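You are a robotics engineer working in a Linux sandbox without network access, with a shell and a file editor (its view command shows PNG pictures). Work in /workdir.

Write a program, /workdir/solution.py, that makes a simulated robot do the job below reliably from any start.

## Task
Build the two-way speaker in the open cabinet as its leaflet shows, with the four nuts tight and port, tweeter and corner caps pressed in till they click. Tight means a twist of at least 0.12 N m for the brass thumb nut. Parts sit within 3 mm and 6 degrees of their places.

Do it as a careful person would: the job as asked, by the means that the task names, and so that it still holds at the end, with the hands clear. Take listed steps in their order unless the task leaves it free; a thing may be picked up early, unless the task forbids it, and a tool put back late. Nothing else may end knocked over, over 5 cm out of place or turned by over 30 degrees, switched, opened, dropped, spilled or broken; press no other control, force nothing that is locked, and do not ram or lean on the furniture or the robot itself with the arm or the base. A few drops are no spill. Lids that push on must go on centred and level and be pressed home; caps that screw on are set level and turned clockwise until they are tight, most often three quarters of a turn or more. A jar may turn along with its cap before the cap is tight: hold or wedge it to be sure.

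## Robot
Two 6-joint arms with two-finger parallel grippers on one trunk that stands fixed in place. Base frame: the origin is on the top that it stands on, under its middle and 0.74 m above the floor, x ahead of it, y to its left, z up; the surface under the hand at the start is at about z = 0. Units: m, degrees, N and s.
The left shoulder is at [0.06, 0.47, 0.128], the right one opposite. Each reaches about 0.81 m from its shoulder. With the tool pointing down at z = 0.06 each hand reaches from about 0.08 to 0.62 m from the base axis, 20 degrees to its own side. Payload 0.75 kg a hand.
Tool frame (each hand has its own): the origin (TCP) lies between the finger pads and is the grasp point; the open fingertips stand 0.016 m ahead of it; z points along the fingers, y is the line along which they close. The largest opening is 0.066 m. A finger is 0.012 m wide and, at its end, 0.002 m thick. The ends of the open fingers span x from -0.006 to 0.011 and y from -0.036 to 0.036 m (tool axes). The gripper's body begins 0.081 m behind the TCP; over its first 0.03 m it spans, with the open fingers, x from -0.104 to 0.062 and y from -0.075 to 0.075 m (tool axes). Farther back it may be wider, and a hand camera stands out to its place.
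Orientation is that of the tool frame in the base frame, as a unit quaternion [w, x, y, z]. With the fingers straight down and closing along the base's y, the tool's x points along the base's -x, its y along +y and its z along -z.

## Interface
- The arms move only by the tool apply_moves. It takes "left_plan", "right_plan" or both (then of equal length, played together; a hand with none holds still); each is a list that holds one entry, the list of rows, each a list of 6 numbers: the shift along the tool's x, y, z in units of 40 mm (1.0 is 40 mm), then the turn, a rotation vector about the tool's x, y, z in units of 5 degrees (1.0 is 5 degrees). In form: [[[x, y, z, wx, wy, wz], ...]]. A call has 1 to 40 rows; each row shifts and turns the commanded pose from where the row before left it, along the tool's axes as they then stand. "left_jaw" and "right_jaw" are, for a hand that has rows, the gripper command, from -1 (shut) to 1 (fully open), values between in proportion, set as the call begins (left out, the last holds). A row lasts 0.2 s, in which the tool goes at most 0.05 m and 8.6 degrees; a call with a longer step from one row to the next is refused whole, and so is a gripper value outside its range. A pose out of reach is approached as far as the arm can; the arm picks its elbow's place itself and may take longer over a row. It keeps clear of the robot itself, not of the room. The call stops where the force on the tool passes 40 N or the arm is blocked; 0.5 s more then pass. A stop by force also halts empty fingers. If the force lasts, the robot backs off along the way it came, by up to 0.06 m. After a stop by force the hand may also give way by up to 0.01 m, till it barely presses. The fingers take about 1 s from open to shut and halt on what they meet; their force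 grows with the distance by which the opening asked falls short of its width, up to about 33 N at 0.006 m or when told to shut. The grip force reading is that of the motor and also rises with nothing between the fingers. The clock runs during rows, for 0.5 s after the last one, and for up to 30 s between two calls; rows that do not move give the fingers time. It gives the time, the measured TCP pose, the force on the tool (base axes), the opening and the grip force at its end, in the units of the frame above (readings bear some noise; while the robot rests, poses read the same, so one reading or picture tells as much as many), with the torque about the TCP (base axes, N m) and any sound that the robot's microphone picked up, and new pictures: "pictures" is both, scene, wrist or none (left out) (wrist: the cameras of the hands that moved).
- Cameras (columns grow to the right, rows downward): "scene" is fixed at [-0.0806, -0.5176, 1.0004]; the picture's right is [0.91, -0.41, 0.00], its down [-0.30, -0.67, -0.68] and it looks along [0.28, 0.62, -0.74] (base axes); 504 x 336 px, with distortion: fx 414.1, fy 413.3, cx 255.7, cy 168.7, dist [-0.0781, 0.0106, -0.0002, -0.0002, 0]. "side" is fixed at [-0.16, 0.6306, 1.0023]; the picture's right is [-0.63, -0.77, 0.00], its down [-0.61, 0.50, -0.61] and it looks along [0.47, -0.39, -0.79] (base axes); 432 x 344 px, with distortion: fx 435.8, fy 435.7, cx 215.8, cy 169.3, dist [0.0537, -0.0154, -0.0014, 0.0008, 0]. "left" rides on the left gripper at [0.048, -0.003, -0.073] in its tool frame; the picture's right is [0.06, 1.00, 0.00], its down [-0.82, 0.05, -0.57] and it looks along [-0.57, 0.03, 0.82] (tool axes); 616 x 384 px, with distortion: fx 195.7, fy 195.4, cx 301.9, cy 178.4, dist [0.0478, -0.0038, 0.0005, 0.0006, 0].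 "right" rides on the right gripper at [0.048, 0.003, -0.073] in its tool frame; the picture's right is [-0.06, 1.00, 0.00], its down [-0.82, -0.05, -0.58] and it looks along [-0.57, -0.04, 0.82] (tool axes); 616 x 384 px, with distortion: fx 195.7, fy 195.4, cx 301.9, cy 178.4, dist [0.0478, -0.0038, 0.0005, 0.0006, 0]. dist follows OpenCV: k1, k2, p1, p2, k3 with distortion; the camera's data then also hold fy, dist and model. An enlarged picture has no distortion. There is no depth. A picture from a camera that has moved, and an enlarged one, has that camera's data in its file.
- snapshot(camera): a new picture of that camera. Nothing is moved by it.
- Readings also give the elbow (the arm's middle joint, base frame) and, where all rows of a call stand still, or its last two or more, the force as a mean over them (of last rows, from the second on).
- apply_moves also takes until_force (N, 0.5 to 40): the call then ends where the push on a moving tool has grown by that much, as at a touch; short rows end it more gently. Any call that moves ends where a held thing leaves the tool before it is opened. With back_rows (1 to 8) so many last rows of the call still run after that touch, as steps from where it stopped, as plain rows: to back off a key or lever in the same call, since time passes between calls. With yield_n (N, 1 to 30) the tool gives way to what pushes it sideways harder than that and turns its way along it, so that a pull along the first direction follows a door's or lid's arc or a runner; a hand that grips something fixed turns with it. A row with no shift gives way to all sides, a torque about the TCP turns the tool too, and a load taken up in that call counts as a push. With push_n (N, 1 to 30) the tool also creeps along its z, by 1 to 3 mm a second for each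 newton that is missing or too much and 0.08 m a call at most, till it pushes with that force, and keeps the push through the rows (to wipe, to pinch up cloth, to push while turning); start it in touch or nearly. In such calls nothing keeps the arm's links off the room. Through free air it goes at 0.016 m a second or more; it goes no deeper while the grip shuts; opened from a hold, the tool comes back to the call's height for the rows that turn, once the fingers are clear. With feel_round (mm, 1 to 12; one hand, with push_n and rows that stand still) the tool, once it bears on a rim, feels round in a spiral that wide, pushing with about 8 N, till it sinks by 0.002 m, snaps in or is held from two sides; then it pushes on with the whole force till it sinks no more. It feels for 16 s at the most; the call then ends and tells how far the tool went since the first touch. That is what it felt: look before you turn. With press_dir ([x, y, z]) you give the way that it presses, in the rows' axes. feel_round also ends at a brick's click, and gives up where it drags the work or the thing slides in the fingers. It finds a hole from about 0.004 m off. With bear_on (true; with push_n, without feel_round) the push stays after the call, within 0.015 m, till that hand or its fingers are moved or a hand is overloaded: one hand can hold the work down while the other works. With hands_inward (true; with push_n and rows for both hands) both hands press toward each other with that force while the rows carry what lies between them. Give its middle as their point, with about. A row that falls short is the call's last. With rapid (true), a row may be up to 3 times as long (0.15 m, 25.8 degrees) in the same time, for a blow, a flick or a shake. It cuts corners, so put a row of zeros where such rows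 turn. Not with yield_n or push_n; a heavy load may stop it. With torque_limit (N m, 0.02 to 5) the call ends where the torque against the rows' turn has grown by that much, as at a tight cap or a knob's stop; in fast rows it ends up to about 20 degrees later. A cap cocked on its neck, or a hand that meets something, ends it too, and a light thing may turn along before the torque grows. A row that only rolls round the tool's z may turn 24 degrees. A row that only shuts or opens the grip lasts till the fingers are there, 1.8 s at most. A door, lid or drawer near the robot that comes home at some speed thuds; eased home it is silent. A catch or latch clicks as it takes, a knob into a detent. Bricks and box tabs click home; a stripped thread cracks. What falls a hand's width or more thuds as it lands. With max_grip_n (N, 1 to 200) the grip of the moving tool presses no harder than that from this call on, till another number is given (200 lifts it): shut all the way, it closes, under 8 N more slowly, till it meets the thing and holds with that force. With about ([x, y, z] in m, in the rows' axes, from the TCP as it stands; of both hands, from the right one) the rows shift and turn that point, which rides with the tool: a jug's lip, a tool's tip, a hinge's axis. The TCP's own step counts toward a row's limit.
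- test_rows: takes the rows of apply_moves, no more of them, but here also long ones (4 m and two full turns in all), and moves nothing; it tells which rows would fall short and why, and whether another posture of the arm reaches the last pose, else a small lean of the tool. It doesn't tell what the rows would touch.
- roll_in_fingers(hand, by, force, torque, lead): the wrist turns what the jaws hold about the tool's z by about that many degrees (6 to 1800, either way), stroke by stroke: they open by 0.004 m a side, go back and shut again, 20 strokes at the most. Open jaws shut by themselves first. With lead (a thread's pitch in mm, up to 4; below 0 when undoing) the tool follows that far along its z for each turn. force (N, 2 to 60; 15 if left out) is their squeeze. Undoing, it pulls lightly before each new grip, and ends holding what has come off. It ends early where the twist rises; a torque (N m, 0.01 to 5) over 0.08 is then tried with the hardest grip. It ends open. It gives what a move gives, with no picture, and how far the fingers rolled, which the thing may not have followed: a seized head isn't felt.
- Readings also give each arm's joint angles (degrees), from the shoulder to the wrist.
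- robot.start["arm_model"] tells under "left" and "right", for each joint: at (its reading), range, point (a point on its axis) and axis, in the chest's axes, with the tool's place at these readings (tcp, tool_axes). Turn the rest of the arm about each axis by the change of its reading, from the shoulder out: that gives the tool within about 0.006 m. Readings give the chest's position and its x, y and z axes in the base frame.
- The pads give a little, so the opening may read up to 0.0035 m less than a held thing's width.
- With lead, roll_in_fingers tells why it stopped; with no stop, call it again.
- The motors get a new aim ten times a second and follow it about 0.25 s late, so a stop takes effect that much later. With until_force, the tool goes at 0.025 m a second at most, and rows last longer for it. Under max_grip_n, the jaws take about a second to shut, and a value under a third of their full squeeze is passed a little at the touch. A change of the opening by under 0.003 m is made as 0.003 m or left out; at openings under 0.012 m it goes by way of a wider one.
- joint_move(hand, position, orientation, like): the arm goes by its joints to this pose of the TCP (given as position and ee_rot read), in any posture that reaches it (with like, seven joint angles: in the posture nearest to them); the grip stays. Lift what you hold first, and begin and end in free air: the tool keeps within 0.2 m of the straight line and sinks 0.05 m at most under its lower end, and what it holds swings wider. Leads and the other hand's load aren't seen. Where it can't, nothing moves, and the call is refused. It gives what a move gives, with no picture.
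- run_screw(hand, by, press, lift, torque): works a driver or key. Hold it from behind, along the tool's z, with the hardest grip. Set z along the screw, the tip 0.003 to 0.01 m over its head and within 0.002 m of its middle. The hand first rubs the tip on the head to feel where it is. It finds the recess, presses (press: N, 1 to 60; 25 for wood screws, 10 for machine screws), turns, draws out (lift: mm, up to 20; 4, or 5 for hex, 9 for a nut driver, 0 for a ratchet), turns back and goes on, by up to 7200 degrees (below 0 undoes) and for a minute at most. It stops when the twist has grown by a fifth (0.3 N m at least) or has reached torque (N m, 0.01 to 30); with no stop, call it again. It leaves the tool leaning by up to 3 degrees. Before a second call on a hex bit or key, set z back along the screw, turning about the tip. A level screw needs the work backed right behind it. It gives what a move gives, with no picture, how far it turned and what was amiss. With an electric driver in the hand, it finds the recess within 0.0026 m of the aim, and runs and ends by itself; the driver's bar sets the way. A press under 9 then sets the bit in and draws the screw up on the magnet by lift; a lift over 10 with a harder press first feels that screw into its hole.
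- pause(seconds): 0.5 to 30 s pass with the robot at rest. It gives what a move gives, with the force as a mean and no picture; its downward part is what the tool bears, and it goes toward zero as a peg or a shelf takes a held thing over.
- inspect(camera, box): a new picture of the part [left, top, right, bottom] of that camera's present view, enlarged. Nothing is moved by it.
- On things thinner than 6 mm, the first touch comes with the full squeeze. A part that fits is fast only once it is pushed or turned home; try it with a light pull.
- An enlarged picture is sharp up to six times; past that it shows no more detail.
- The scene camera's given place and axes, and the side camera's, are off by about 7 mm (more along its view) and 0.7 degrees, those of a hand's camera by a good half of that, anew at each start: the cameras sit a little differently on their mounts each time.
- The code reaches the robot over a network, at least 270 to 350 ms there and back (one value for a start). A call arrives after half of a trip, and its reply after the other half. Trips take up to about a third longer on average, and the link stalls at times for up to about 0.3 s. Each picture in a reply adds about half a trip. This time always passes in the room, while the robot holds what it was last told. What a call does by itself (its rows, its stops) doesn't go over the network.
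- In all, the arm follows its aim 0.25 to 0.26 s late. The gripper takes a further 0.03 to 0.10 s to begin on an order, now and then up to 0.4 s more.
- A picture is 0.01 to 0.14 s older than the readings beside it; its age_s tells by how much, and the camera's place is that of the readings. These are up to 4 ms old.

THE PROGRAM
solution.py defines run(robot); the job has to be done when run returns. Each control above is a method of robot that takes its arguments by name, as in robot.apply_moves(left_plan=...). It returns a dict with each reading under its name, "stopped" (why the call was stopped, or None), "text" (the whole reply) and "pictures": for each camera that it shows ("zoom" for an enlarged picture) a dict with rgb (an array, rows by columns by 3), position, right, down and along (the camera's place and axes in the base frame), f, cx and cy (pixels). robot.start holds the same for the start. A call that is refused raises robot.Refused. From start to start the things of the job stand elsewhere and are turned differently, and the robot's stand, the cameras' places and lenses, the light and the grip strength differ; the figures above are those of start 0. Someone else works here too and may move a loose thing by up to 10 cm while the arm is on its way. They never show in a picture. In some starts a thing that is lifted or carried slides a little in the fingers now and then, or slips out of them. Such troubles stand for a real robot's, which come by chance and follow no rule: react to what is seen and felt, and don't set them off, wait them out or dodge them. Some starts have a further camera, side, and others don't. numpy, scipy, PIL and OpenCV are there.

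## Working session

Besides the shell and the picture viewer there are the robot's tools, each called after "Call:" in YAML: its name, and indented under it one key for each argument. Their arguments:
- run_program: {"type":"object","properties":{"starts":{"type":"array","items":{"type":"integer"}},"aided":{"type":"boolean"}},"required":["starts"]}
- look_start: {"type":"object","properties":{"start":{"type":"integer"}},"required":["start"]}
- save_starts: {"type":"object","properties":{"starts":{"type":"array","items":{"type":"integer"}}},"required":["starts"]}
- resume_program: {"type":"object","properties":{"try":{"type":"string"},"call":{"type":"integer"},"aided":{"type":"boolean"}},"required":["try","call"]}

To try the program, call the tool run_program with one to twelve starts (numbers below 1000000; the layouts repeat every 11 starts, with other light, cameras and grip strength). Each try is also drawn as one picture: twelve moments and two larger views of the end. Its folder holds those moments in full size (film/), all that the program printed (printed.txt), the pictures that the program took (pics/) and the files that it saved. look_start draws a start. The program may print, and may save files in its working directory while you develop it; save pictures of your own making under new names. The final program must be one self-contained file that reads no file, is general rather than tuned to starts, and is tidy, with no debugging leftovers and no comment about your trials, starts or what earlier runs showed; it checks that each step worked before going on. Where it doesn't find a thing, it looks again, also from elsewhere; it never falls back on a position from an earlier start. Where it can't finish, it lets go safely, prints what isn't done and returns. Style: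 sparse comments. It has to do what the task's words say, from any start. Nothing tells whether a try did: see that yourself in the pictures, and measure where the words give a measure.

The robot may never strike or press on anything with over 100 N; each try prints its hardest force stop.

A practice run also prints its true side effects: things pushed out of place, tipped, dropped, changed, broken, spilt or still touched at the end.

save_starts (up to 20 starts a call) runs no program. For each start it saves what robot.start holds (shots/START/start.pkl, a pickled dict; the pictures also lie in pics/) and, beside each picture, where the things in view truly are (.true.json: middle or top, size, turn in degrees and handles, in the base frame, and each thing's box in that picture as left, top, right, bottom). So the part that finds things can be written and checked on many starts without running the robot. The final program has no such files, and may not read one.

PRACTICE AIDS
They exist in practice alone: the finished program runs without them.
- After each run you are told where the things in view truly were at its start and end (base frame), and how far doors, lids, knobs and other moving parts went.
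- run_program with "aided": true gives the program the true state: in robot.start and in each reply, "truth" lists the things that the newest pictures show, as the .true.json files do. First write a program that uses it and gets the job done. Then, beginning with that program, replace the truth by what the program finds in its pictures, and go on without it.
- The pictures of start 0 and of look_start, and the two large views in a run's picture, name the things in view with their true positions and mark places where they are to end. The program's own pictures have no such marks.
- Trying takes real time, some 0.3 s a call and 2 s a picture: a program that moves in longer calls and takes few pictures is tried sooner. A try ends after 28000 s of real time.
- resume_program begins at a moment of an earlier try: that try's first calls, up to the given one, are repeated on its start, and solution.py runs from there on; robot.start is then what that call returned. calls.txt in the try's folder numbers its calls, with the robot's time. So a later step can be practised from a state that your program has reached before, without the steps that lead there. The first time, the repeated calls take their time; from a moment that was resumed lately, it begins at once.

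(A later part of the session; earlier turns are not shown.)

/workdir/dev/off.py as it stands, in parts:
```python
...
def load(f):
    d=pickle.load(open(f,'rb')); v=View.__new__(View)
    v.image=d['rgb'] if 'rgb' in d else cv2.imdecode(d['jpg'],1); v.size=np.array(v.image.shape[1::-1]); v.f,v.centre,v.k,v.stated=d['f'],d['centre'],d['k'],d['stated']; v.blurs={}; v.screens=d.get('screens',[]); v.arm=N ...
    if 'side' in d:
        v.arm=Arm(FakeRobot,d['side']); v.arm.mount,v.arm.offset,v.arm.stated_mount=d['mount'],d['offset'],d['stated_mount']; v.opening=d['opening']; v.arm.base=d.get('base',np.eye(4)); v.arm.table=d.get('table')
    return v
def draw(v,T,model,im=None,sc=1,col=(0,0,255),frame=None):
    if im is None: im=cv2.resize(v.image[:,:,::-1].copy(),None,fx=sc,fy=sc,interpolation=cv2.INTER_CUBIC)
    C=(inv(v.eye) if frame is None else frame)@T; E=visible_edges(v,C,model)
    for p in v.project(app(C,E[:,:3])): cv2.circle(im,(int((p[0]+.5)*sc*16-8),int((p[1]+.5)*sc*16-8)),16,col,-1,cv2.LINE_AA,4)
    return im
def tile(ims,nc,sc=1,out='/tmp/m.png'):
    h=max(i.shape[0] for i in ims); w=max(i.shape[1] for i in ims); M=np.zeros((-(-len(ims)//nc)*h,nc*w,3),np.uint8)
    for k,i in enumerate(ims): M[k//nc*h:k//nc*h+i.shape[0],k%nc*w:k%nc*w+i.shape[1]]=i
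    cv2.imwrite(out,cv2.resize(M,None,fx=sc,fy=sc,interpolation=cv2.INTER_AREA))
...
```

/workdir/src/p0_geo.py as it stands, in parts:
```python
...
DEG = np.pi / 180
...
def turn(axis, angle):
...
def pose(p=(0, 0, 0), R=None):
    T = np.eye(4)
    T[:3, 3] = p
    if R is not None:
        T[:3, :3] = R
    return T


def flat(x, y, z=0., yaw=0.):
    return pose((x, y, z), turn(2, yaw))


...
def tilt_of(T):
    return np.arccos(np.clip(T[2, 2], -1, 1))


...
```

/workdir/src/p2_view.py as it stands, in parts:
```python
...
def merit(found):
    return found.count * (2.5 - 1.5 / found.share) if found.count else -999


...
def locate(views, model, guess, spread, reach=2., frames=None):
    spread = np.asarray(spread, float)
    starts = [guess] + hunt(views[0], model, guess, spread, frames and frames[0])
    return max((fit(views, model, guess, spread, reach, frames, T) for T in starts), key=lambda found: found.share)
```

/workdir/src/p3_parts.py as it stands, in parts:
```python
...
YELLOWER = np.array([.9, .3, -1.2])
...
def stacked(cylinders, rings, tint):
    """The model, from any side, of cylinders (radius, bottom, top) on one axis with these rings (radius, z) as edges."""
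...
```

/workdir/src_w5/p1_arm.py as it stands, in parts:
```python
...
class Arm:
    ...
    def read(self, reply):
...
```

View /tmp/m.png

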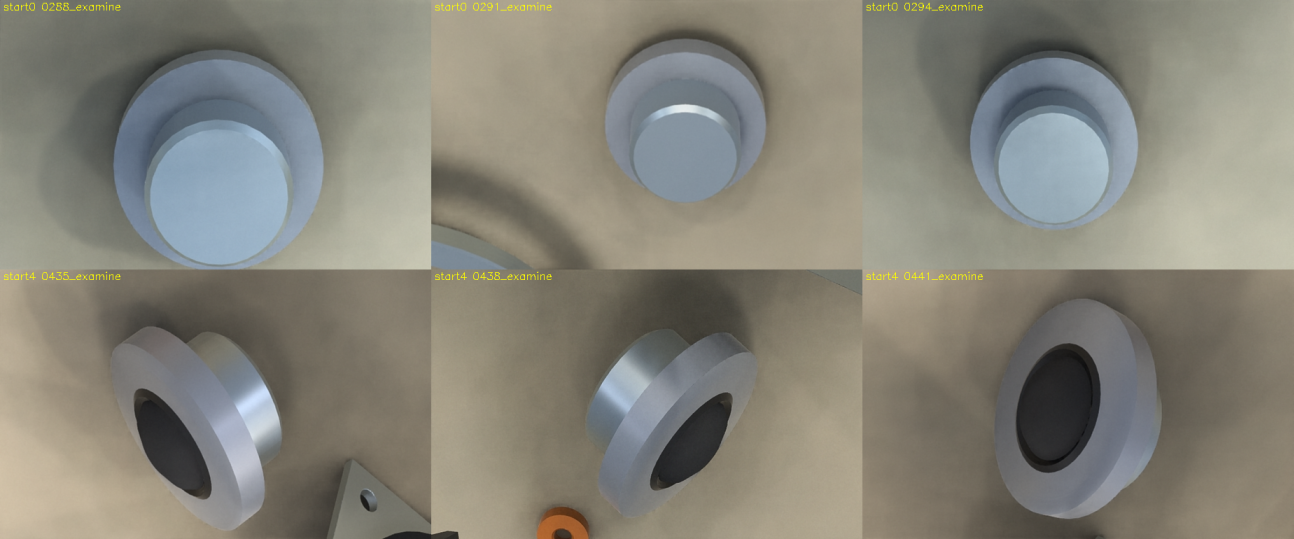

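```bash
cd /workdir && cat > /tmp/t6.py <<'EOF'
exec(open('/workdir/dev/off.py').read())
R='/workdir/runs/025_start'
m=stacked([(15.2,0,1.5),(16.7,1.5,15.5),(25,15.5,22.5)],[(15.2,0),(16.7,1.5),(25,15.5),(25,22.5),(14.85,23)],-YELLOWER)
ims=[]
for f,lean in [(R+'0/k/%04d_examine.pkl'%c,180) for c in (288,291,294)]+[(R+'4/k/%04d_examine.pkl'%c,57) for c in (435,438,441)]:
    v=load(f); mid=v.d['middle']; best=None
    for yaw in np.arange(0,360,30)*DEG if lean<180 else [0]:
      for dx in (-6,6):
       for dy in (-6,6):
        G=flat(mid[0]+dx,mid[1]+dy,20 if lean<180 else 16,yaw)@pose(R=turn(1,lean*DEG))@pose((0,0,-11))
        r=locate([v],m,G,[4,4,4,.12,.12,.001],2)
        if best is None or merit(r)>merit(best): best=r
    print(round(best.share,2),'lean',(tilt_of(best.T)/DEG).round(1),best.T[:3,3],mid); ims.append(draw(v,best.T,m))
tile(ims,3,.6)
EOF
python3 /tmp/t6.py; for x in 4:105 4:993 8:405; do s=${x%:*}; c=${x#*:}; grep -B5 -m1 "^\[$c .*stopped" runs/025_start$s/log.txt | cut -c1-160; echo; done
```

```text
0.85 lean 178.0 [497.59 -78.79  29.49] [490.51 -81.86  23.69]
0.63 lean 177.5 [499.04 -79.16  28.08] [490.51 -81.86  23.69]
0.79 lean 178.3 [497.72 -78.94  29.82] [490.51 -81.86  23.69]
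0.55 lean 56.9 [261.67 -53.69  13.86] [271.62 -55.88  23.69]
0.6 lean 56.7 [262.09 -54.35  12.9 ] [271.62 -55.88  23.69]
0.79 lean 57.4 [261.44 -53.84  13.31] [271.62 -55.88  23.69]
[89 220s] held brace 1.0 39 [-1.04  0.66  0.38] [ 1.82  0.11 -0.36]
[91 224s] held brace 1.0 39 [ 0.79 -0.06  0.05] [-0.68 -0.53 -0.05]
[93 228s] set down brace [129.37 -51.04   1.48]
[98 241s] examine brace [(2, 78, 1.0), (0, -22, 0.47), (1, -85, 0.11)] [129.86 -50.51]
[101 254s] sight brace 1.0 58 [-0.51 -0.39 -0.44]
[105 268s]   ~ apply_moves {'stopped': 'stopped in row 19 (left hand): the force on the tool passed its limit at 52 N (the readings are from after the stop); th

[975 2920s] set down corner cap [270.24 -30.66   0.37]
[980 2936s] examine corner cap [(1, 19, 0.71), (0, -59, 0.23), (2, -117, 0.17)] [272.69 -34.3 ]
[983 2950s] sight corner cap 0.77 50 [ 1.13  0.53 -0.4 ]
[987 2960s]   settle [-3.91  1.67 -7.75] [-0.31 -0.21 -1.09 -0.25  0.56 -0.58] [ 80.5   57.06  44.49 -35.07  92.04 -65.39]
[990 2968s]   settle [-2.15  0.99 -7.69] [ 0.1  -0.67  0.15 -0.96  0.05 -0.26] [ 80.91  56.6   45.74 -35.79  91.53 -65.07]
[993 2973s]   ~ apply_moves {'stopped': 'stopped in row 4 (left hand): the force on the tool passed its limit at 40 N (the readings are from after the stop); th

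[391 967s] held port 0.92 83 [0.34 0.13 0.22] [ 0.11 -0.71 -0.43]
[393 974s] held port 0.78 71 [0.04 0.09 0.05] [-0.06 -0.07 -0.05]
[395 977s] set down port [170.3  -28.86  -0.05]
[400 991s] examine port [(1, 131, 0.87), (0, -98, 0.21), (2, -196, 0.18)] [171.19 -29.83]
[403 1005s] sight port 0.91 84 [-0.46 -0.37 -0.3 ]
[405 1009s]   ~ apply_moves {'stopped': 'stopped in row 4 (left hand): the force on the tool passed its limit at 40 N (the readings are from after the stop); th
```

View /tmp/m.png

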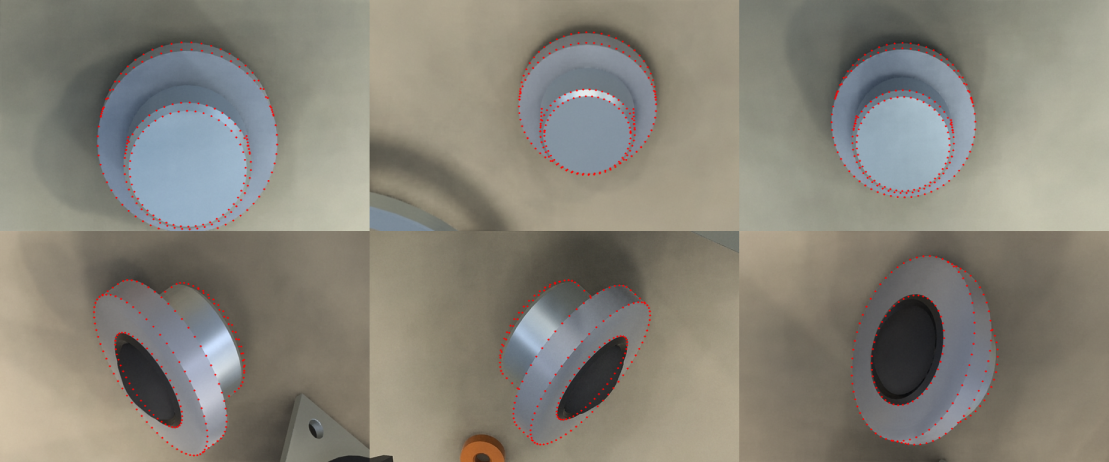

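```bash
cd /workdir && wc -l src/*.py && cat src/p0_geo.py src/p1_arm.py
```

```text
  105 src/p0_geo.py
  195 src/p1_arm.py
  196 src/p2_view.py
  322 src/p3_parts.py
  109 src/p3b_spots.py
  233 src/p4_bench.py
  253 src/p5_scout.py
  251 src/p6_hands.py
  314 src/p7_build.py
 1978 total
"""Builds the two-way speaker. Lengths are in mm, angles in radians, poses are 4x4 matrices."""
from itertools import cycle

import cv2
import numpy as np
from scipy.optimize import least_squares
from scipy.spatial.transform import Rotation

DEG = np.pi / 180
UP = np.array([0., 0., 1.])


class Trouble(Exception):
    """The job can't go on."""


class Setback(Trouble):
    """A step did not work, and can be tried again."""


# ---------------------------------------------------------------- geometry

def rot(vector):
    return cv2.Rodrigues(np.array(vector, float))[0]


def rotvec(R):
    sine = np.array([R[2, 1] - R[1, 2], R[0, 2] - R[2, 0], R[1, 0] - R[0, 1]]) / 2
    if np.trace(R) < 0:
        return Rotation.from_matrix(R).as_rotvec()
    return unit(sine) * np.arctan2(norm(sine), (np.trace(R) - 1) / 2)


def turn(axis, angle):
    i, j = (axis + 1) % 3, (axis + 2) % 3
    R = np.eye(3)
    R[i, i] = R[j, j] = np.cos(angle)
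    R[j, i] = np.sin(angle)
    R[i, j] = -R[j, i]
    return R


def pose(p=(0, 0, 0), R=None):
    T = np.eye(4)
    T[:3, 3] = p
    if R is not None:
        T[:3, :3] = R
    return T


def flat(x, y, z=0., yaw=0.):
    return pose((x, y, z), turn(2, yaw))


def inv(T):
    return pose(-T[:3, :3].T @ T[:3, 3], T[:3, :3].T)


def app(T, points):
    return np.asarray(points, float) @ T[:3, :3].T + T[:3, 3]


def shifted(T, by):
    return pose(T[:3, 3] + by, T[:3, :3])


def nudged(T, step):
    """T moved by a shift and a turn along its own axes."""
    return T @ pose(step[:3], rot(step[3:]))


def gap(A, B):
    """The step that nudges A into B."""
    D = inv(A) @ B
    return np.r_[D[:3, 3], rotvec(D[:3, :3])]


def norm(v):
    return np.linalg.norm(v, axis=-1)


def unit(v):
    return v / (norm(v)[..., None] + 1e-12)


def wrap(angle, period=2 * np.pi):
    return (angle + period / 2) % period - period / 2


def yaw_of(T):
    return np.arctan2(T[1, 0] - T[0, 1], T[0, 0] + T[1, 1])


def tilt_of(T):
    return np.arccos(np.clip(T[2, 2], -1, 1))


def levelled(T):
    return flat(T[0, 3], T[1, 3], 0, yaw_of(T))


def downward(yaw, pitch=0.):
    """Fingers down; the camera sits on the side opposite to yaw, and pitch swings the tips toward it."""
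    return turn(2, yaw) @ np.diag([-1., 1., -1.]) @ turn(1, pitch)


# ---------------------------------------------------------------- arm

UPPER_ARM = np.array([59.55, 0., 300.])
FOREARM, HAND = 300., 200.
JOINT_RANGE = np.array([[-172, -100, 14, -100, 12, -172], [172, 67, 172, 100, 123, 172]]) * DEG
STIFFNESS = np.array([43., 265., 227., 10., 37., 10.]) * 1000
FULL_OPENING = 66.
TIP = 16.


def camera_pose(picture):
    U, _, V = np.linalg.svd(np.array([picture["right"], picture["down"], picture["along"]]).T)
    return pose(np.array(picture["position"]) * 1000, U @ V)


class Arm:
    """One arm. Poses are true ones: the readings corrected by the calibrated base and joint offsets."""

    def __init__(self, robot, side):
        self.robot, self.side = robot, side
        self.sign = 1 if side == "left" else -1
        self.shoulder = np.array([60., 470. * self.sign, 128.])
        self.base, self.offset = np.eye(4), np.zeros(6)
        self.mount_samples = []
        self.sounds = ""
        self.read(robot.start)
        self.mount = self.stated_mount.copy()
        self.command = self.q.copy()
        self.held, self.grip, self.table = None, None, None

    def chain(self, q):
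        """Tool pose and Jacobian."""
        m = self.sign
        R1 = turn(2, -m * q[0])
        R2 = R1 @ turn(1, q[1])
        R3 = R2 @ turn(1, q[2])
        R4 = R3 @ turn(2, -m * q[3])
        R5 = R4 @ turn(1, q[4])
        elbow = self.shoulder + R2 @ UPPER_ARM
        wrist = elbow + FOREARM * R3[:, 2]
        tcp = wrist + HAND * R5[:, 2]
        axes = np.array([-m * UP, R1[:, 1], R1[:, 1], -m * R3[:, 2], R4[:, 1], -m * R5[:, 2]])
        levers = tcp - np.array([self.shoulder, self.shoulder, elbow, wrist, wrist, wrist])
        return pose(tcp, R5 @ turn(2, -m * q[5])), np.r_[np.cross(axes, levers).T, axes.T]

    def angles(self, T):
        w = T[:3, 3] - HAND * T[:3, 2] - self.shoulder
        upper, crook = norm(UPPER_ARM), np.arctan2(UPPER_ARM[0], UPPER_ARM[2])
        bend = np.arccos(np.clip((w @ w - upper ** 2 - FOREARM ** 2) / (2 * upper * FOREARM), -1, 1))
        swing = np.arctan2(w[1], w[0])
        lift = np.arctan2(norm(w[:2]), w[2]) - np.arctan2(FOREARM * np.sin(bend), upper + FOREARM * np.cos(bend))
        M = (turn(2, swing) @ turn(1, lift + bend)).T @ T[:3, :3]
        return np.array([-self.sign * swing, lift - crook, bend + crook, -self.sign * np.arctan2(M[1, 2], M[0, 2]),
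                         np.arccos(np.clip(M[2, 2], -1, 1)), -self.sign * np.arctan2(M[2, 1], -M[2, 0])])

    def joints(self, T):
        return self.angles(inv(self.base) @ T) - self.offset

    def place(self, q):
        return self.base @ self.chain(q + self.offset)[0]

    def reaches(self, T, spare=0.):
        q = self.joints(T)
        stretched = min(q[2], q[2] + self.offset[2]) < 22 * DEG + spare
        return not stretched and bool(((q > JOINT_RANGE[0] + spare) & (q < JOINT_RANGE[1] - spare)).all())

    def bearing(self, point):
        return np.arctan2(point[1] - self.shoulder[1], point[0] - self.shoulder[0])

    @property
    def tool(self):
        return self.place(self.q)

    def read(self, reply):
        q = np.array(reply[self.side + "_joint angles"])[[0, 1, 3, 4, 5, 6]] * DEG
        w, x, y, z = reply[self.side + "_ee_rot"]
        seen = pose(np.array(reply[self.side + "_position"]) * 1000, Rotation.from_quat([x, y, z, w]).as_matrix())
        T, J = self.chain(q)
        miss = np.r_[seen[:3, 3] - T[:3, 3], rotvec(seen[:3, :3] @ T[:3, :3].T)]
        weight = 1 / np.array([.12] * 3 + [.06 * DEG] * 3)
        self.q = q + np.linalg.lstsq(np.r_[J * weight[:, None], np.eye(6) / (.045 * DEG)],
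                                     np.r_[miss * weight, np.zeros(6)], rcond=None)[0]
        self.opening = reply[self.side + "_opening"] * 1000
        self.reply = reply
        self.sounds += str(reply.get("heard") or "")
        if self.side in reply["pictures"]:
            self.mount_samples.append(inv(self.chain(self.q)[0]) @ camera_pose(reply["pictures"][self.side]))
            first = self.mount_samples[0]
            self.stated_mount = nudged(first, np.mean([gap(first, M) for M in self.mount_samples], 0))

    def play(self, q):
        """Friction makes each joint trail its command: the middle and half the width of that lag."""
        far = (norm(self.chain(q)[0][:2, 3] - self.shoulder[:2]) - 350) / 100
        return (np.array([0, -.545 - .41 * far, .07 + .175 * far, 0, -.1 * far, 0]) * DEG,
                np.array([.14, .85 + .18 * far, .39, .16, .22, .17]) * DEG)

    def resync(self):
        self.command = self.q + self.play(self.q)[0]

    def send(self, commands, opening=None, **options):
        """Plays joint commands, one row each. Returns why the robot stopped, if it did."""
        rows, before = [], self.chain(self.command)[0]
        for previous, command in zip([self.command] + commands, commands):
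            step = gap(before, self.chain(command)[0])
            parts = int(max(norm(step[:3]) / 46, norm(step[3:]) / (8 * DEG))) + 1
            for k in range(1, parts + 1):
                after = self.chain(previous + (command - previous) * k / parts)[0]
                step = gap(before, after)
                rows.append(np.round(np.r_[step[:3] / 40, step[3:] / (5 * DEG)], 6).tolist())
                before = after
        if opening is not None:
            options[self.side + "_jaw"] = float(np.clip(2 * opening / FULL_OPENING - 1, -1, 1))
        self.command = commands[-1]
        return self.run_rows(rows, options)

    def run_rows(self, rows, options):
        for k in range(0, len(rows), 40):
            self.read(self.robot.apply_moves(**{self.side + "_plan": [rows[k:k + 40]]}, **options))
            if self.reply["stopped"]:
                self.resync()
                if self.held and "left the tool" in self.reply["stopped"]:
                    raise Setback(f"the {self.held.kind.name} slipped out of the fingers")
                return self.reply["stopped"]
        return None

    def drive(self, path, rest=0, free=True, **options):
        """Follows joint positions, taking up the play wherever a joint turns back."""
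        start, at, command = self.q.copy(), self.q.copy(), self.command.copy()
        way, commands = np.zeros(6), []
        for q in path:
            moves = abs(q - at) > .04 * DEG
            way[moves] = np.sign(q - at)[moves]
            at[moves] = q[moves]
            middle, half = self.play(q)
            command = np.where(way != 0, at + middle + way * half, command)
            commands.append(command)
        stopped = self.send(commands + [command] * rest, **options)
        if free and not stopped:
            middle, half = self.play(self.q)
            lag = np.clip(self.command - self.q, middle - half, middle + half)
            moved = (way != 0) & (abs(self.q - start) > .12 * DEG)
            self.command = self.q + np.where(moved, middle + way * half, lag)
        return stopped

    def along(self, poses, **options):
        return self.drive([self.joints(T) for T in poses], **options)

    def line(self, goal, pace=15., **options):
        return self.along(between(self.tool, goal, pace), **options)

    def settle(self, goal, point=(0, 0, TIP), within=.6, drop=5., tries=4):
        """Brings a point that rides with the tool to its place. Returns the sideways miss.

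        The joints follow best while they keep their direction, so every trim is part of a slow descent."""
        for attempt in range(tries):
            for height, pace in ((drop, 5.), (drop * .45, .9), (0, .8)):
                if self.line(shifted(goal, height * UP), pace, rest=1):
                    return np.inf
            miss = app(goal, point) - app(self.tool, point)
            log('  settle', miss, (self.q - self.joints(goal)) / DEG, self.q / DEG)
            if norm(miss[:2]) < within * (1 + .2 * attempt) and abs(miss[2]) < 2:
                break
            drop = min(drop, 4.)
        return norm(miss[:2])

    def press(self, force, rows=6, rest=2):
        """Bears straight down with about that many newtons more than now."""
        J = self.chain(self.q + self.offset)[1]
        extra = J[:3].T @ (-force * UP) / STIFFNESS
        return self.send([self.command + extra * min(k / rows, 1) for k in range(1, rows + rest + 1)])

    def roll(self, angle, pace, **options):
        """Turns the last joint alone, clockwise as seen from behind the hand, by at most pace in a row."""
        count = int(abs(angle) / pace) + 1
        rows = [[0, 0, 0, 0, 0, float(angle / count / (5 * DEG))]] * count
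        self.command = self.command - [0, 0, 0, 0, 0, self.sign * angle]
        return self.run_rows(rows, options)

    def relax(self):
        """Takes the load off whatever the hand bears on."""
        neutral = self.q + self.play(self.q)[0]
        self.send([self.command + (neutral - self.command) * k / 3 for k in (1, 2, 3)])

    def jaws(self, opening, **options):
        return self.send([self.command], opening=opening, **options)


def between(A, B, pace):
    """Poses on the straight way from A to B, at most pace mm apart."""
    spin = rotvec(A[:3, :3].T @ B[:3, :3])
    count = int(max(norm(B[:3, 3] - A[:3, 3]) / pace, norm(spin) / (min(pace / 3, 6) * DEG))) + 1
    return [pose(A[:3, 3] + (B[:3, 3] - A[:3, 3]) * k / count, A[:3, :3] @ rot(spin * k / count))
            for k in range(1, count + 1)]
```

```bash
cd /workdir && cat src/p2_view.py src/p3_parts.py
```

```text
# ---------------------------------------------------------------- pictures and edge fitting

class View:
    """A picture and where it was taken from."""

    def __init__(self, picture, arm=None):
        self.image = picture["rgb"]
        self.size = np.array(self.image.shape[1::-1])
        self.f = np.array([picture["f"], picture.get("fy", picture["f"])])
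        self.centre = np.array([picture["cx"], picture["cy"]], float)
        self.k = np.array(picture.get("dist", np.zeros(5)), float)
        self.stated = camera_pose(picture)
        self.arm, self.blurs, self.screens = arm, {}, []
        if arm:
            self.opening = arm.opening

    @property
    def q(self):
        return self.arm.angles(self.stated @ inv(self.arm.stated_mount))

    @property
    def tool(self):
        return self.arm.place(self.q)

    @property
    def eye(self):
        return self.tool @ self.arm.mount if self.arm else self.stated

    def blurred(self, sigma):
        sigma = 2 ** max(round(np.log2(sigma / .8)), 0) * .8
        if sigma not in self.blurs:
            self.blurs[sigma] = cv2.GaussianBlur(self.image.astype(np.float32), (0, 0), sigma)
        return self.blurs[sigma]

    def sample(self, pixels, sigma):
        grid = pixels.astype(np.float32).reshape(-1, pixels.shape[-2], 2)
        colours = cv2.remap(self.blurred(sigma), grid, None, cv2.INTER_LINEAR, borderMode=cv2.BORDER_REPLICATE)
        return colours.reshape(pixels.shape[:-1] + (3,))

    def project(self, X):
        z = np.maximum(X[..., 2], 1.)
        x, y = X[..., 0] / z, X[..., 1] / z
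        if self.k.any():
            k, r = self.k, np.minimum(x * x + y * y, 6)
            gain = 1 + k[0] * r + k[1] * r * r
            x, y = (x * gain + 2 * k[2] * x * y + k[3] * (r + 2 * x * x),
                    y * gain + k[2] * (r + 2 * y * y) + 2 * k[3] * x * y)
        return np.stack([x, y], -1) * self.f + self.centre

    def hide(self, points):
        """Notes that something with these corners stands in the way."""
        self.screens.append(app(inv(self.eye), points))

    def shows(self, X, past_fingers=True):
        """Which points, given in the camera's frame, are in the picture and behind neither fingers nor screens."""
        pixels = self.project(X)
        seen = (X[..., 2] > 20) & (pixels > 2).all(-1) & (pixels < self.size - 3).all(-1)
        outlines = list(self.screens)
        if self.arm and past_fingers:
            outlines += [app(inv(self.arm.mount), finger_outline(self.opening, side)) for side in (-1, 1)]
        slope = X[..., :2] / np.maximum(X[..., 2:], 1.)
        for corners in outlines:
            hull = cv2.convexHull((corners[:, :2] / corners[:, 2:]).astype(np.float32))[:, 0]
            sides = unit(np.roll(hull, -1, 0) - hull)
            normals = np.c_[sides[:, 1], -sides[:, 0]]
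            seen &= (slope @ normals.T - (hull * normals).sum(1)).max(-1) > (.012 if self.arm else .002)
        return seen


def finger_outline(opening, side):
    points = np.array([[8.2, 0, 16], [8.2, 1.6, 16], [-1.8, 0, 16], [-30, 6, -58], [15.6, 18, -21],
                       [15.6, 250, -21], [-30, 250, -58], [15, 6, -58]])
    return (points + [0, opening / 2, 0]) * [1, side, 1]


def image_frame(view, T, edges):
    """Pixels of edge points, the normals that point to their inner side, and the tangents."""
    X = app(T, edges[:, :3])
    pixels = view.project(X)
    tangents = unit(view.project(X + .1 * edges[:, 3:6] @ T[:3, :3].T) - pixels)
    normals = np.c_[-tangents[:, 1], tangents[:, 0]]
    inward = view.project(X + .1 * edges[:, 6:9] @ T[:3, :3].T) - pixels
    return pixels, normals * np.where((normals * inward).sum(1) < 0, -1, 1)[:, None], tangents


def contrast(change, edges):
    """Colour change across edges: along each edge's own colour direction, or in any direction if it has none."""
    wanted = edges[:, None, 9:12]
    return np.where(wanted.any(-1), (change * wanted).sum(-1), norm(change) / 1.7)


def visible_edges(view, T, model):
    edges = model(inv(T)[:3, 3])
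    return edges[view.shows(app(T, edges[:, :3]), getattr(model, "past_fingers", True))]


def find_edges(view, T, edges, reach):
    """The best edge within reach pixels of each point, and whether there is one."""
    pixels, normals, tangents = image_frame(view, T, edges)
    step = max(1., reach / 8)
    count = int(np.ceil(reach / step)) + 2
    offsets = np.arange(-count, count + 1) * step
    scan = pixels[:, None] + offsets[:, None] * normals[:, None]
    profile = sum(view.sample(scan + k * step * tangents[:, None], .8 * step) for k in (-1.5, 0, 1.5)) / 3
    strength = contrast(profile[:, 2:] - profile[:, :-2], edges)
    middle = strength[:, 1:-1]
    peaks = (middle >= strength[:, 2:]) & (middle >= strength[:, :-2]) & (middle > 2.5)
    score = np.sqrt(np.clip(middle, 0, 40)) * peaks * np.exp(-.8 * (offsets[2:-2] / reach) ** 2)
    rows, best = np.arange(len(edges)), score.argmax(1) + 1
    a, b, c = strength[rows, best - 1], strength[rows, best], strength[rows, best + 1]
    found = offsets[best + 1] + step * np.clip(.5 * (a - c) / np.minimum(a - 2 * b + c, -1e-6), -1, 1)
    return pixels + found[:, None] * normals, normals, score.max(1) > 0


class Fit:
    """A pose, the share of the model's edges that were found there, and how firmly they fix it."""

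    def __init__(self, T, share=0., count=0, information=None):
        self.T, self.share, self.count, self.information = T, share, count, information


def merit(found):
    return found.count * (2.5 - 1.5 / found.share) if found.count else -999


def fit(views, model, guess, spread, reach=3., frames=None, start=None):
    """Lays a model's edges onto the pictures. spread is how far the pose may stray from the guess, per axis."""
    frames = frames or [inv(view.eye) for view in views]
    T, prior = guess if start is None else start, np.diag(1 / np.asarray(spread, float) ** 2)
    for width in (reach, reach / 2, reach / 4, 0, 0):
        matches, total = [], 0
        for view, frame in zip(views, frames):
            edges = visible_edges(view, frame @ T, model)
            if len(edges) < 4:
                continue
            scale = view.f[0] / np.median(app(frame @ T, edges[:, :3])[:, 2])
            span = max(width * scale, .45 * scale, 2.)
            found, normals, good = find_edges(view, frame @ T, edges, span)
            matches.append((view, frame, edges[good, :3], found[good], normals[good], span, max(.7, .25 * scale)))
            total += len(edges)
        if sum(len(match[2]) for match in matches) < 8:
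            return Fit(T)
        for _ in range(3):
            information, pull, inliers = np.zeros((6, 6)), np.zeros(6), 0
            for view, frame, points, found, normals, span, slack in matches:
                C = frame @ T
                X = app(C, points)
                pixels = view.project(X)
                miss = ((found - pixels) * normals).sum(1)
                slope = np.stack([((view.project(X + .1 * C[:3, k]) - pixels) * normals).sum(1) * 10
                                  for k in range(3)], 1)
                J = np.c_[slope, np.cross(points, slope)]
                weight = 1 / (1 + (miss / max(slack * .6, span / 5)) ** 2) / slack ** 2
                information += J.T @ (J * weight[:, None])
                pull += J.T @ (miss * weight)
                inliers += int((abs(miss) < slack).sum())
            T = nudged(T, np.linalg.solve(information + prior, pull - prior @ gap(guess, T)))
    return Fit(T, inliers / total, inliers, information)


def hunt(view, model, guess, spread, frame=None, keep=3, draws=700):
    """A random search for poses whose edges show in the picture. Returns the few best ones."""
    frame = inv(view.eye) if frame is None else frame
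    edges = visible_edges(view, frame @ guess, model)
    if len(edges) < 8:
        return [guess]
    edges = edges[::len(edges) // 110 + 1]
    scale = view.f[0] / np.median(app(frame @ guess, edges[:, :3])[:, 2])
    stray = max(max(spread[:2]), spread[5] * norm(edges[:, :2]).mean() * (spread[5] > 0))
    random, steps, C = np.random.default_rng(0), np.zeros((1, 6)), frame @ guess
    for shrink in (1, .4, .2, .1):
        blur = float(np.clip(stray * shrink * scale / 5, 1, 2.5 * scale + 1))
        noise = random.normal(size=(draws * (2 if shrink == 1 else 1), 6)) * spread * shrink
        steps = np.r_[steps, steps[random.integers(len(steps), size=len(noise))] + noise]
        turns = (C[:3, :3] @ Rotation.from_rotvec(steps[:, 3:]).as_matrix()).astype(np.float32)
        X = (turns @ edges[:, :3].T).transpose(2, 0, 1) + app(C, steps[:, :3])
        pixels = view.project(X)
        tangents = unit(view.project(X + .1 * (turns @ edges[:, 3:6].T).transpose(2, 0, 1)) - pixels)
        inward = view.project(X + .1 * (turns @ edges[:, 6:9].T).transpose(2, 0, 1)) - pixels
        across = unit(inward - tangents * (inward * tangents).sum(-1, keepdims=True)) * 1.2 * blur
        change = view.sample(pixels + across, blur) - view.sample(pixels - across, blur)
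        score = np.tanh(contrast(change, edges) / 14).mean(0) - .01 * ((steps / spread) ** 2).sum(1) / 2
        steps = steps[np.argsort(-score)[:20]]
    poses = []
    for T in (nudged(guess, step) for step in steps):
        if all(norm(app(T, edges[:, :3]) - app(other, edges[:, :3])).max() > 1.5 for other in poses):
            poses.append(T)
    return poses[:keep]


def locate(views, model, guess, spread, reach=2., frames=None):
    spread = np.asarray(spread, float)
    starts = [guess] + hunt(views[0], model, guess, spread, frames and frames[0])
    return max((fit(views, model, guess, spread, reach, frames, T) for T in starts), key=lambda found: found.share)


# ---------------------------------------------------------------- the parts

# An edge is a row: point, tangent, inward direction, and the colour change on going inward (zero: any change).
ANY = np.zeros(3)
LIGHTER = np.array([.33, .34, .33])
YELLOWER = np.array([.9, .3, -1.2])
REDDER = np.array([1., -.3, -.8])
GREENER = np.array([-1., 1., -.3])

PINS = [(x, y) for y in (-100., 100.) for x in (-60., 60.)]
STUDS = [(x, y - 40) for y in (-38., 38.) for x in (-38., 38.)]
WOOFER_HOLE, TWEETER_HOLE, PORT_HOLE = (0., -40.), (-28., 62.), (32., 62.)
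FRONT = 88.8


def segment(a, b, inward, tint, count):
    a, b = np.array(a, float), np.array(b, float)
    points = a + (np.arange(count)[:, None] + .5) / count * (b - a)
    return np.c_[points, np.tile(np.r_[unit(b - a), inward, tint], (count, 1))]


def rim(shape, z, tint, at=(0, 0), count=32, trim=0.):
    """The edge of a level disc (shape is its radius) or rectangle (its half sides)."""
    if np.isscalar(shape):
        angles = np.arange(count) * 2 * np.pi / count
        out = np.c_[np.cos(angles), np.sin(angles), np.zeros(count)]
        edges = np.c_[shape * out, np.cross(UP, out), -out, np.tile(tint, (count, 1))]
    else:
        x, y = shape
        across = max(int(count * x / (x + y) / 2), 3)
        edges = np.vstack([segment((trim - x, s * y, 0), (x - trim, s * y, 0), (0, -s, 0), tint, across)
                           for s in (-1, 1)] +
                          [segment((s * x, trim - y, 0), (s * x, y - trim, 0), (-s, 0, 0), tint,
                                   max(count // 2 - across, 3)) for s in (-1, 1)])
    edges[:, :3] += (*at, z)
    return edges


def facing(edges, eye):
    """Whether the outer side of the upright wall at each edge is turned to the eye."""
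    return ((eye - edges[:, :3]) * edges[:, 6:9]).sum(1) < 0


def flanks(radius, bottom, top, eye, tint, at=(0, 0), count=5):
    """The two sides of an upright cylinder's outline."""
    to_eye = eye[:2] - at
    if norm(to_eye) < radius + .35 * abs(eye[2] - top) * min(1, 3 / (top - bottom)):
        return np.zeros((0, 12))
    angles = np.arctan2(to_eye[1], to_eye[0]) + np.array([-1, 1]) * np.arccos(radius / norm(to_eye))
    return np.vstack([segment((*(at + radius * out), bottom), (*(at + radius * out), top), (*-out, 0), tint, count)
                      for out in np.c_[np.cos(angles), np.sin(angles)]])


def solid(shape, bottom, top, eye, tint, at=(0, 0), count=32, trim=0., crease=False):
    """The outline of a disc or box, and if asked the crease between its top and its sides."""
    upper, lower = rim(shape, top, tint, at, count, trim), rim(shape, bottom, tint, at, count, trim)
    near = facing(upper, eye)
    upper[near, 9:12] = ANY
    edges = [upper if crease else upper[~near], lower[near]]
    if np.isscalar(shape) and top - bottom > 4:
        edges.append(flanks(shape, bottom, top, eye, tint, at, 3))
    return np.vstack(edges)


def rounded(shape, height, radius, eye, tint):
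    """The outline of a box with rounded edges. Short upright edges are left out: shadows blur them."""
    middle, half = UP * height / 2, np.r_[shape, height / 2] - radius
    axes, edges = np.diag(half), []
    for k, i, j in [(0, 1, 2), (1, 2, 0)] + [(2, 0, 1)] * (height > 35):
        for a, b in ((-1, -1), (-1, 1), (1, -1), (1, 1)):
            if (a * (eye - middle)[i] > half[i]) != (b * (eye - middle)[j] > half[j]):
                centre, along = middle + a * axes[i] + b * axes[j], axes[k] * (1 - 1 / half[k])
                edges.append(segment(centre - along, centre + along, ANY, tint, int(2 + half[k] / 2)))
    edges = np.vstack(edges)
    inward = unit(np.cross(edges[:, 3:6], eye - edges[:, :3]))
    inward *= np.sign((inward * (middle - edges[:, :3])).sum(1))[:, None]
    edges[:, :3] -= radius * inward
    edges[:, 6:9] = inward
    return edges


def covered(edges, eye, shape, z, at=(0, 0)):
    """Whether the sight line to each edge passes through a level disc or rectangle above it."""
    points = edges[:, :3]
    hit = points[:, :2] + (eye - points)[:, :2] * (z - points[:, 2:]) / (eye[2] - points[:, 2:]) - at
    inside = norm(hit) < shape if np.isscalar(shape) else (abs(hit) < shape).all(1)
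    return inside & (points[:, 2] < z)


def beside(edges, eye, shape, z, at=(0, 0)):
    return edges[~covered(edges, eye, shape, z, at)]


def bore(radius, bottom, top, eye, tint, at=(0, 0), count=32):
    """The outline of what is seen through a hole."""
    upper, lower = rim(radius, top, tint, at, count), rim(radius, bottom, tint, at, count)
    return np.vstack([upper[facing(upper, eye)], lower[covered(lower, eye, radius - .1, top, at)]])


def finger_edges(opening):
    def model(eye):
        edges = []
        for side in (-1, 1):
            half = opening / 2
            edges += [segment((8.23, side * (half + 1.53), 16), (15.4, side * (half + 17.5), -20), (-1, 0, 0),
                              -LIGHTER, 16),
                      segment((8.23, side * (half - .07), 16), (-1.8, side * (half - .07), 16), (0, side, 0),
                              -LIGHTER, 8),
                      segment((-1.8, side * (half - .07), 16), (-16.04, side * (half + 3.93), -24), (0, side, 0),
                              -LIGHTER, 16)]
        return np.vstack(edges)
    model.past_fingers = False
    return model


def cabinet_rim(eye):
    return np.vstack([rim((69.9, 109.8), 80, YELLOWER, count=80, trim=12), rim((61., 101.), 80, -LIGHTER, count=80, trim=12)])


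def cabinet_edges(eye):
    inner = []
    for side in (-1, 1):
        inner += [rim(6.2, 12, -YELLOWER, (side * 39, -48), 12),
                  rim((21.1, 33.1), 14.6, -LIGHTER, (side * 26, 60), 20, 3),
                  rim((24.2, 36.2), 14.6, LIGHTER, (side * 26, 60), 20, 5)]
    inner = np.vstack(inner)
    return np.vstack([cabinet_rim(eye), inner[covered(inner, eye, (60, 100), 80)]])


def baffle_edges(eye):
    holes = [(40., WOOFER_HOLE, 48), (17.5, TWEETER_HOLE, 24), (16.4, PORT_HOLE, 24)]
    return np.vstack([solid((70., 110.), 0, 8, eye, -YELLOWER, count=72, trim=4)] +
                     [bore(radius, 0, 8, eye, YELLOWER, at, count) for radius, at, count in holes])


def board_edges(eye):
    plate = np.vstack([solid((46., 28.), 0, 1.6, eye, GREENER, count=64, trim=2)] +
                      [bore(3.26, 0, 1.6, eye, -GREENER, (x, 0), 12) for x in (-39, 39)])
    return np.vstack([beside(beside(plate, eye, 18, 24.5), eye, 18, 13), solid(17., 22.65, 24.5, eye, ANY)])


def foam(shape, height):
    return lambda eye: rounded(shape, height, 2.5, eye, .5 * LIGHTER - .6 * YELLOWER)


def batten(shape, height):
    return lambda eye: rounded(shape, height, 2.3, eye, REDDER)


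def tweeter_edges(eye):
    lower = rim(24.95, 15.5, ANY)
    return np.vstack([rim(24.95, 22.5, -YELLOWER), lower[facing(lower, eye)], rim(14.85, 23.5, -LIGHTER)])


def port_edges(eye):
    tube = np.vstack([solid(15.7, 1, 37, eye, -LIGHTER), flanks(15.7, 4, 24, eye, -LIGHTER)])
    throat = rim(13.4, 44.2, YELLOWER)
    return np.vstack([rim(20.93, 48.1, -YELLOWER), beside(tube, eye, 22, 40), throat[~facing(throat, eye)]])


def woofer_edges(eye):
    return np.vstack([beside(rim((46.9, 46.9), 45, ANY, count=64, trim=2), eye, 42.5, 49),
                      solid(41.75, 45, 49, eye, -LIGHTER), beside(rim(32.6, 45.2, YELLOWER), eye, 12, 52)] +
                     [rim(3.33, 45, ANY, (x, y + 40), 12) for x, y in STUDS])


def washer_edges(eye):
    return np.vstack([solid(8., 0, 5, eye, REDDER, crease=True), rim(3.3, 5, -LIGHTER, count=12)])


def nut_edges(eye):
    return np.vstack([solid(10.6, 3.2, 12, eye, .7 * YELLOWER + .4 * LIGHTER, crease=True), rim(2.8, 12, -LIGHTER, count=12)])


def cap_edges(eye):
    return solid(9., 0, 12.1, eye, -YELLOWER)


def stud_edges(eye):
    centre, angles = UP * 105.5, np.linspace(-1.3, 1.3, 14)[:, None]
    side = unit(np.cross(UP, eye))
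    out = np.cos(angles) * unit(np.cross(eye - centre, side)) + np.sin(angles) * side
    tip = np.c_[centre + 2.5 * out, unit(np.cross(eye - centre, out)), -out, np.zeros((14, 3))]
    return np.vstack([tip, flanks(2.5, 97, 105.5, eye, ANY, count=9)])


def pin_edges(eye):
    shoulder = rim(3., 94.8, ANY, count=20)
    return np.vstack([rim(1.7, 97, ANY, count=16), shoulder[~facing(shoulder, eye)], flanks(3., 89, 94.8, eye, ANY)])


def plain(model):
    """The model for any background: its edges may change colour in any way."""
    return lambda eye: model(eye) * (np.arange(12) < 9)


def moved(model, T):
    """The model of something that stands at T."""
    def placed(eye):
        edges = model(app(inv(T), eye))
        return np.c_[app(T, edges[:, :3]), edges[:, 3:6] @ T[:3, :3].T, edges[:, 6:9] @ T[:3, :3].T, edges[:, 9:]]
    return placed


def stacked(cylinders, rings, tint):
    """The model, from any side, of cylinders (radius, bottom, top) on one axis with these rings (radius, z) as edges."""
    circles = np.vstack([rim(radius, z, ANY, count=int(12 * np.sqrt(radius))) for radius, z in rings])

    def depth(points, eye):
        ray, nearest = points - eye, np.full(len(points), np.inf)
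        a, b = (ray[:, :2] ** 2).sum(1) + 1e-9, ray[:, :2] @ eye[:2]
        for radius, bottom, top in cylinders:
            root = b * b - a * (eye[:2] @ eye[:2] - radius ** 2)
            wall = (np.outer([-1, 1], np.sqrt(abs(root))) - b) / a
            ends = np.sort(np.outer([bottom - eye[2], top - eye[2]], 1 / (ray[:, 2] + 1e-9)), 0)
            enter, leave = np.maximum(wall[0], ends[0]), np.minimum(wall[1], ends[1])
            nearest = np.where((root > 0) & (enter < leave), np.minimum(nearest, enter), nearest)
        return (nearest - 1) * norm(ray)

    def model(eye):
        edges = np.vstack([circles] + [flanks(radius + .02, bottom, top, eye, ANY, count=int(2 + (top - bottom) / 3))
                                       for radius, bottom, top in cylinders])
        edges = edges[depth(edges[:, :3], eye) > -.5]
        side = unit(np.cross(edges[:, 3:6], eye - edges[:, :3]))
        this, that = (np.isfinite(depth(edges[:, :3] + by * side, eye)) for by in (.7, -.7))
        edges[:, 6:9] = np.where(this[:, None], side, -side)
        edges[this != that, 9:12] = tint
        return edges
    return model


class Kind:
    """shape is a radius or two half sides. It looks the same after a turn by period (0: after any turn).

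    The fingertips take it at hold, closing along that frame's y on a part of it that is width wide."""

    def __init__(self, name, shape, height, edges=None, period=0., count=0, hold=None, width=0.):
        self.name, self.shape, self.height, self.edges, self.period = name, shape, height, edges, period
        self.count, self.hold, self.width = count, hold, width
        self.part, self.stances, self.body, self.righted, self.likeness = self, [self], np.eye(4), None, edges

    def turns(self, fine=15 * DEG):
        return np.arange(0, 2 * np.pi - 1e-6, self.period or fine)

    def spins(self, fine=15 * DEG):
        """The turns of the hand at which it can be taken."""
        return self.turns(fine) if self.period <= np.pi else np.array([0, np.pi])

    def may_lie(self, body, shape, height, edges, period, hold, width):
        """Adds a way to lie after a fall. Tipping its +x side up brings the part to the stance that was added before."""
        stance = Kind(self.name, shape, height, edges, period, 0, pose(hold), width)
        stance.part, stance.body, stance.righted = self, body, self.stances[-1]
        self.stances.append(stance)

    def may_roll(self, cylinders, rings, tint, *stances):
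        """A round part may lie on its side or stand on its head. A stance is a lean, a height to hold at and a width."""
        self.likeness = stacked(cylinders, rings, tint)
        corners = np.array([(side * radius, 0, z) for radius, *ends in cylinders for z in ends for side in (-1, 1)])
        for lean, along, width in stances:
            R, on_side = turn(1, lean * DEG), lean < 180
            low, high = (corners @ R.T).min(0), (corners @ R.T).max(0)
            body = pose((-(low[0] + high[0]) / 2, 0, -low[2]), R)
            self.may_lie(body, ((high[0] - low[0]) / 2, self.shape) if on_side else self.shape, high[2] - low[2],
                         moved(self.likeness, body), 2 * np.pi * on_side,
                         app(body, (0, 0, along)) - 2.5 * on_side * UP, width)

    def may_topple(self, box, first, second):
        """A box may stand on an end, or lie on its third face. first and second are the holds for these."""
        (x, y), z = self.shape, self.height / 2
        middle = pose(-z * UP)
        self.may_lie(pose(x * UP, turn(1, np.pi / 2)) @ middle, (z, y), 2 * x, box((z, y), 2 * x), np.pi, first, 2 * y)
        self.may_lie(pose(y * UP, turn(1, np.pi / 2) @ turn(2, np.pi / 2) @ turn(1, np.pi / 2)) @ middle, (x, z), 2 * y,
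                     box((x, z), 2 * y), np.pi, second, 2 * z)


CABINET = Kind("cabinet", (70, 110), 97, cabinet_edges, 2 * np.pi)
BAFFLE = Kind("baffle", (70, 110), 28, baffle_edges, 2 * np.pi, 1, flat(-17, 21.9, 1.6, 15.35 * DEG), 48.3)
WOOFER = Kind("woofer", (47, 47), 56, woofer_edges, np.pi / 2, 1, flat(0, 0, 36), 20)
BOARD = Kind("crossover", (46, 28), 25, board_edges, np.pi, 1, flat(0, 0, 16), 34)
BLOCK = Kind("damping block", (32, 20), 30, foam((32, 20), 30), np.pi, 2, flat(0, 0, 22.5), 40)
BRACE = Kind("brace", (60.5, 6), 30, batten((60.5, 6), 30), np.pi, 1, flat(0, 0, 19), 12)
TWEETER = Kind("tweeter", 25., 27, tweeter_edges, 0, 1, flat(0, 0, 17), 50)
PORT = Kind("port", 21., 48, port_edges, 0, 1, flat(0, 0, 42), 42)
NUT = Kind("thumb nut", 10.6, 12, nut_edges, 0, 4, flat(0, 0, 5), 21.2)
WASHER = Kind("washer", 8., 5, washer_edges, 0, 4, flat(0, 0, 1.2), 16)
CAP = Kind("corner cap", 9., 13, cap_edges, 0, 4, flat(0, 0, 4.5), 18)
KIT = [BAFFLE, WOOFER, BOARD, BLOCK, BRACE, TWEETER, PORT, NUT, WASHER, CAP]

BLOCK.may_topple(foam, (4, 0, 50), (14, 0, 26))
BRACE.may_topple(batten, (3, 0, 92), (34, 0, 5))
TWEETER.may_roll([(16.7, 0, 15.5), (25, 15.5, 22.5)], [(16.7, 0), (25, 15.5), (25, 22.5), (14.85, 23)],
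                 -YELLOWER, (61, 16.5, 50))
PORT.may_roll([(15.7, 0, 40), (21, 40, 48)], [(15.7, 0), (13.4, 0), (21, 40), (21, 48)],
              -LIGHTER, (82.5, 41.5, 42), (180, 14, 31.4))
NUT.may_roll([(5.9, 0, 3.2), (10.6, 3.2, 12)], [(5.9, 0), (3.5, 0), (2.8, .45), (10.6, 3.2), (10.6, 12), (2.8, 12)],
             .7 * YELLOWER + .4 * LIGHTER, (90, 5.6, 21.2), (180, 7.6, 21.2))
CAP.may_roll([(9, 0, 12.3)], [(9, 0), (4.15, 0), (3.05, .45), (9, 12.3)], -YELLOWER, (90, 5.3, 18), (180, 7.6, 18))


class Thing:
    def __init__(self, kind, T, view=None):
        self.kind, self.T, self.view = kind, T, view
        self.height, self.failed, self.examined = kind.height, [], False

    def corners(self, T=None, margin=0.):
        """Points round its foot and its top."""
        shape = np.add(self.kind.shape, margin)
        ring = rim(shape, 0, ANY, count=8)[:, :2] * 1.08 if np.isscalar(shape) else \
            np.array([(x, y) for x in (-1, 0, 1) for y in (-1, 0, 1) if x or y]) * shape
        return app(self.T if T is None else T, [(x, y, z) for z in (0, self.height) for x, y in ring])

    def distance(self, points):
        local, shape = app(inv(self.T), points), self.kind.shape
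        if np.isscalar(shape):
            aside = norm(local[..., :2]) - shape
        else:
            beyond = abs(local[..., :2]) - shape
            aside = norm(np.maximum(beyond, 0)) + np.minimum(beyond.max(-1), 0)
        above = np.maximum(local[..., 2] - self.height, -local[..., 2])
        return np.hypot(np.maximum(aside, 0), np.maximum(above, 0)) + np.minimum(np.maximum(aside, above), 0)
```

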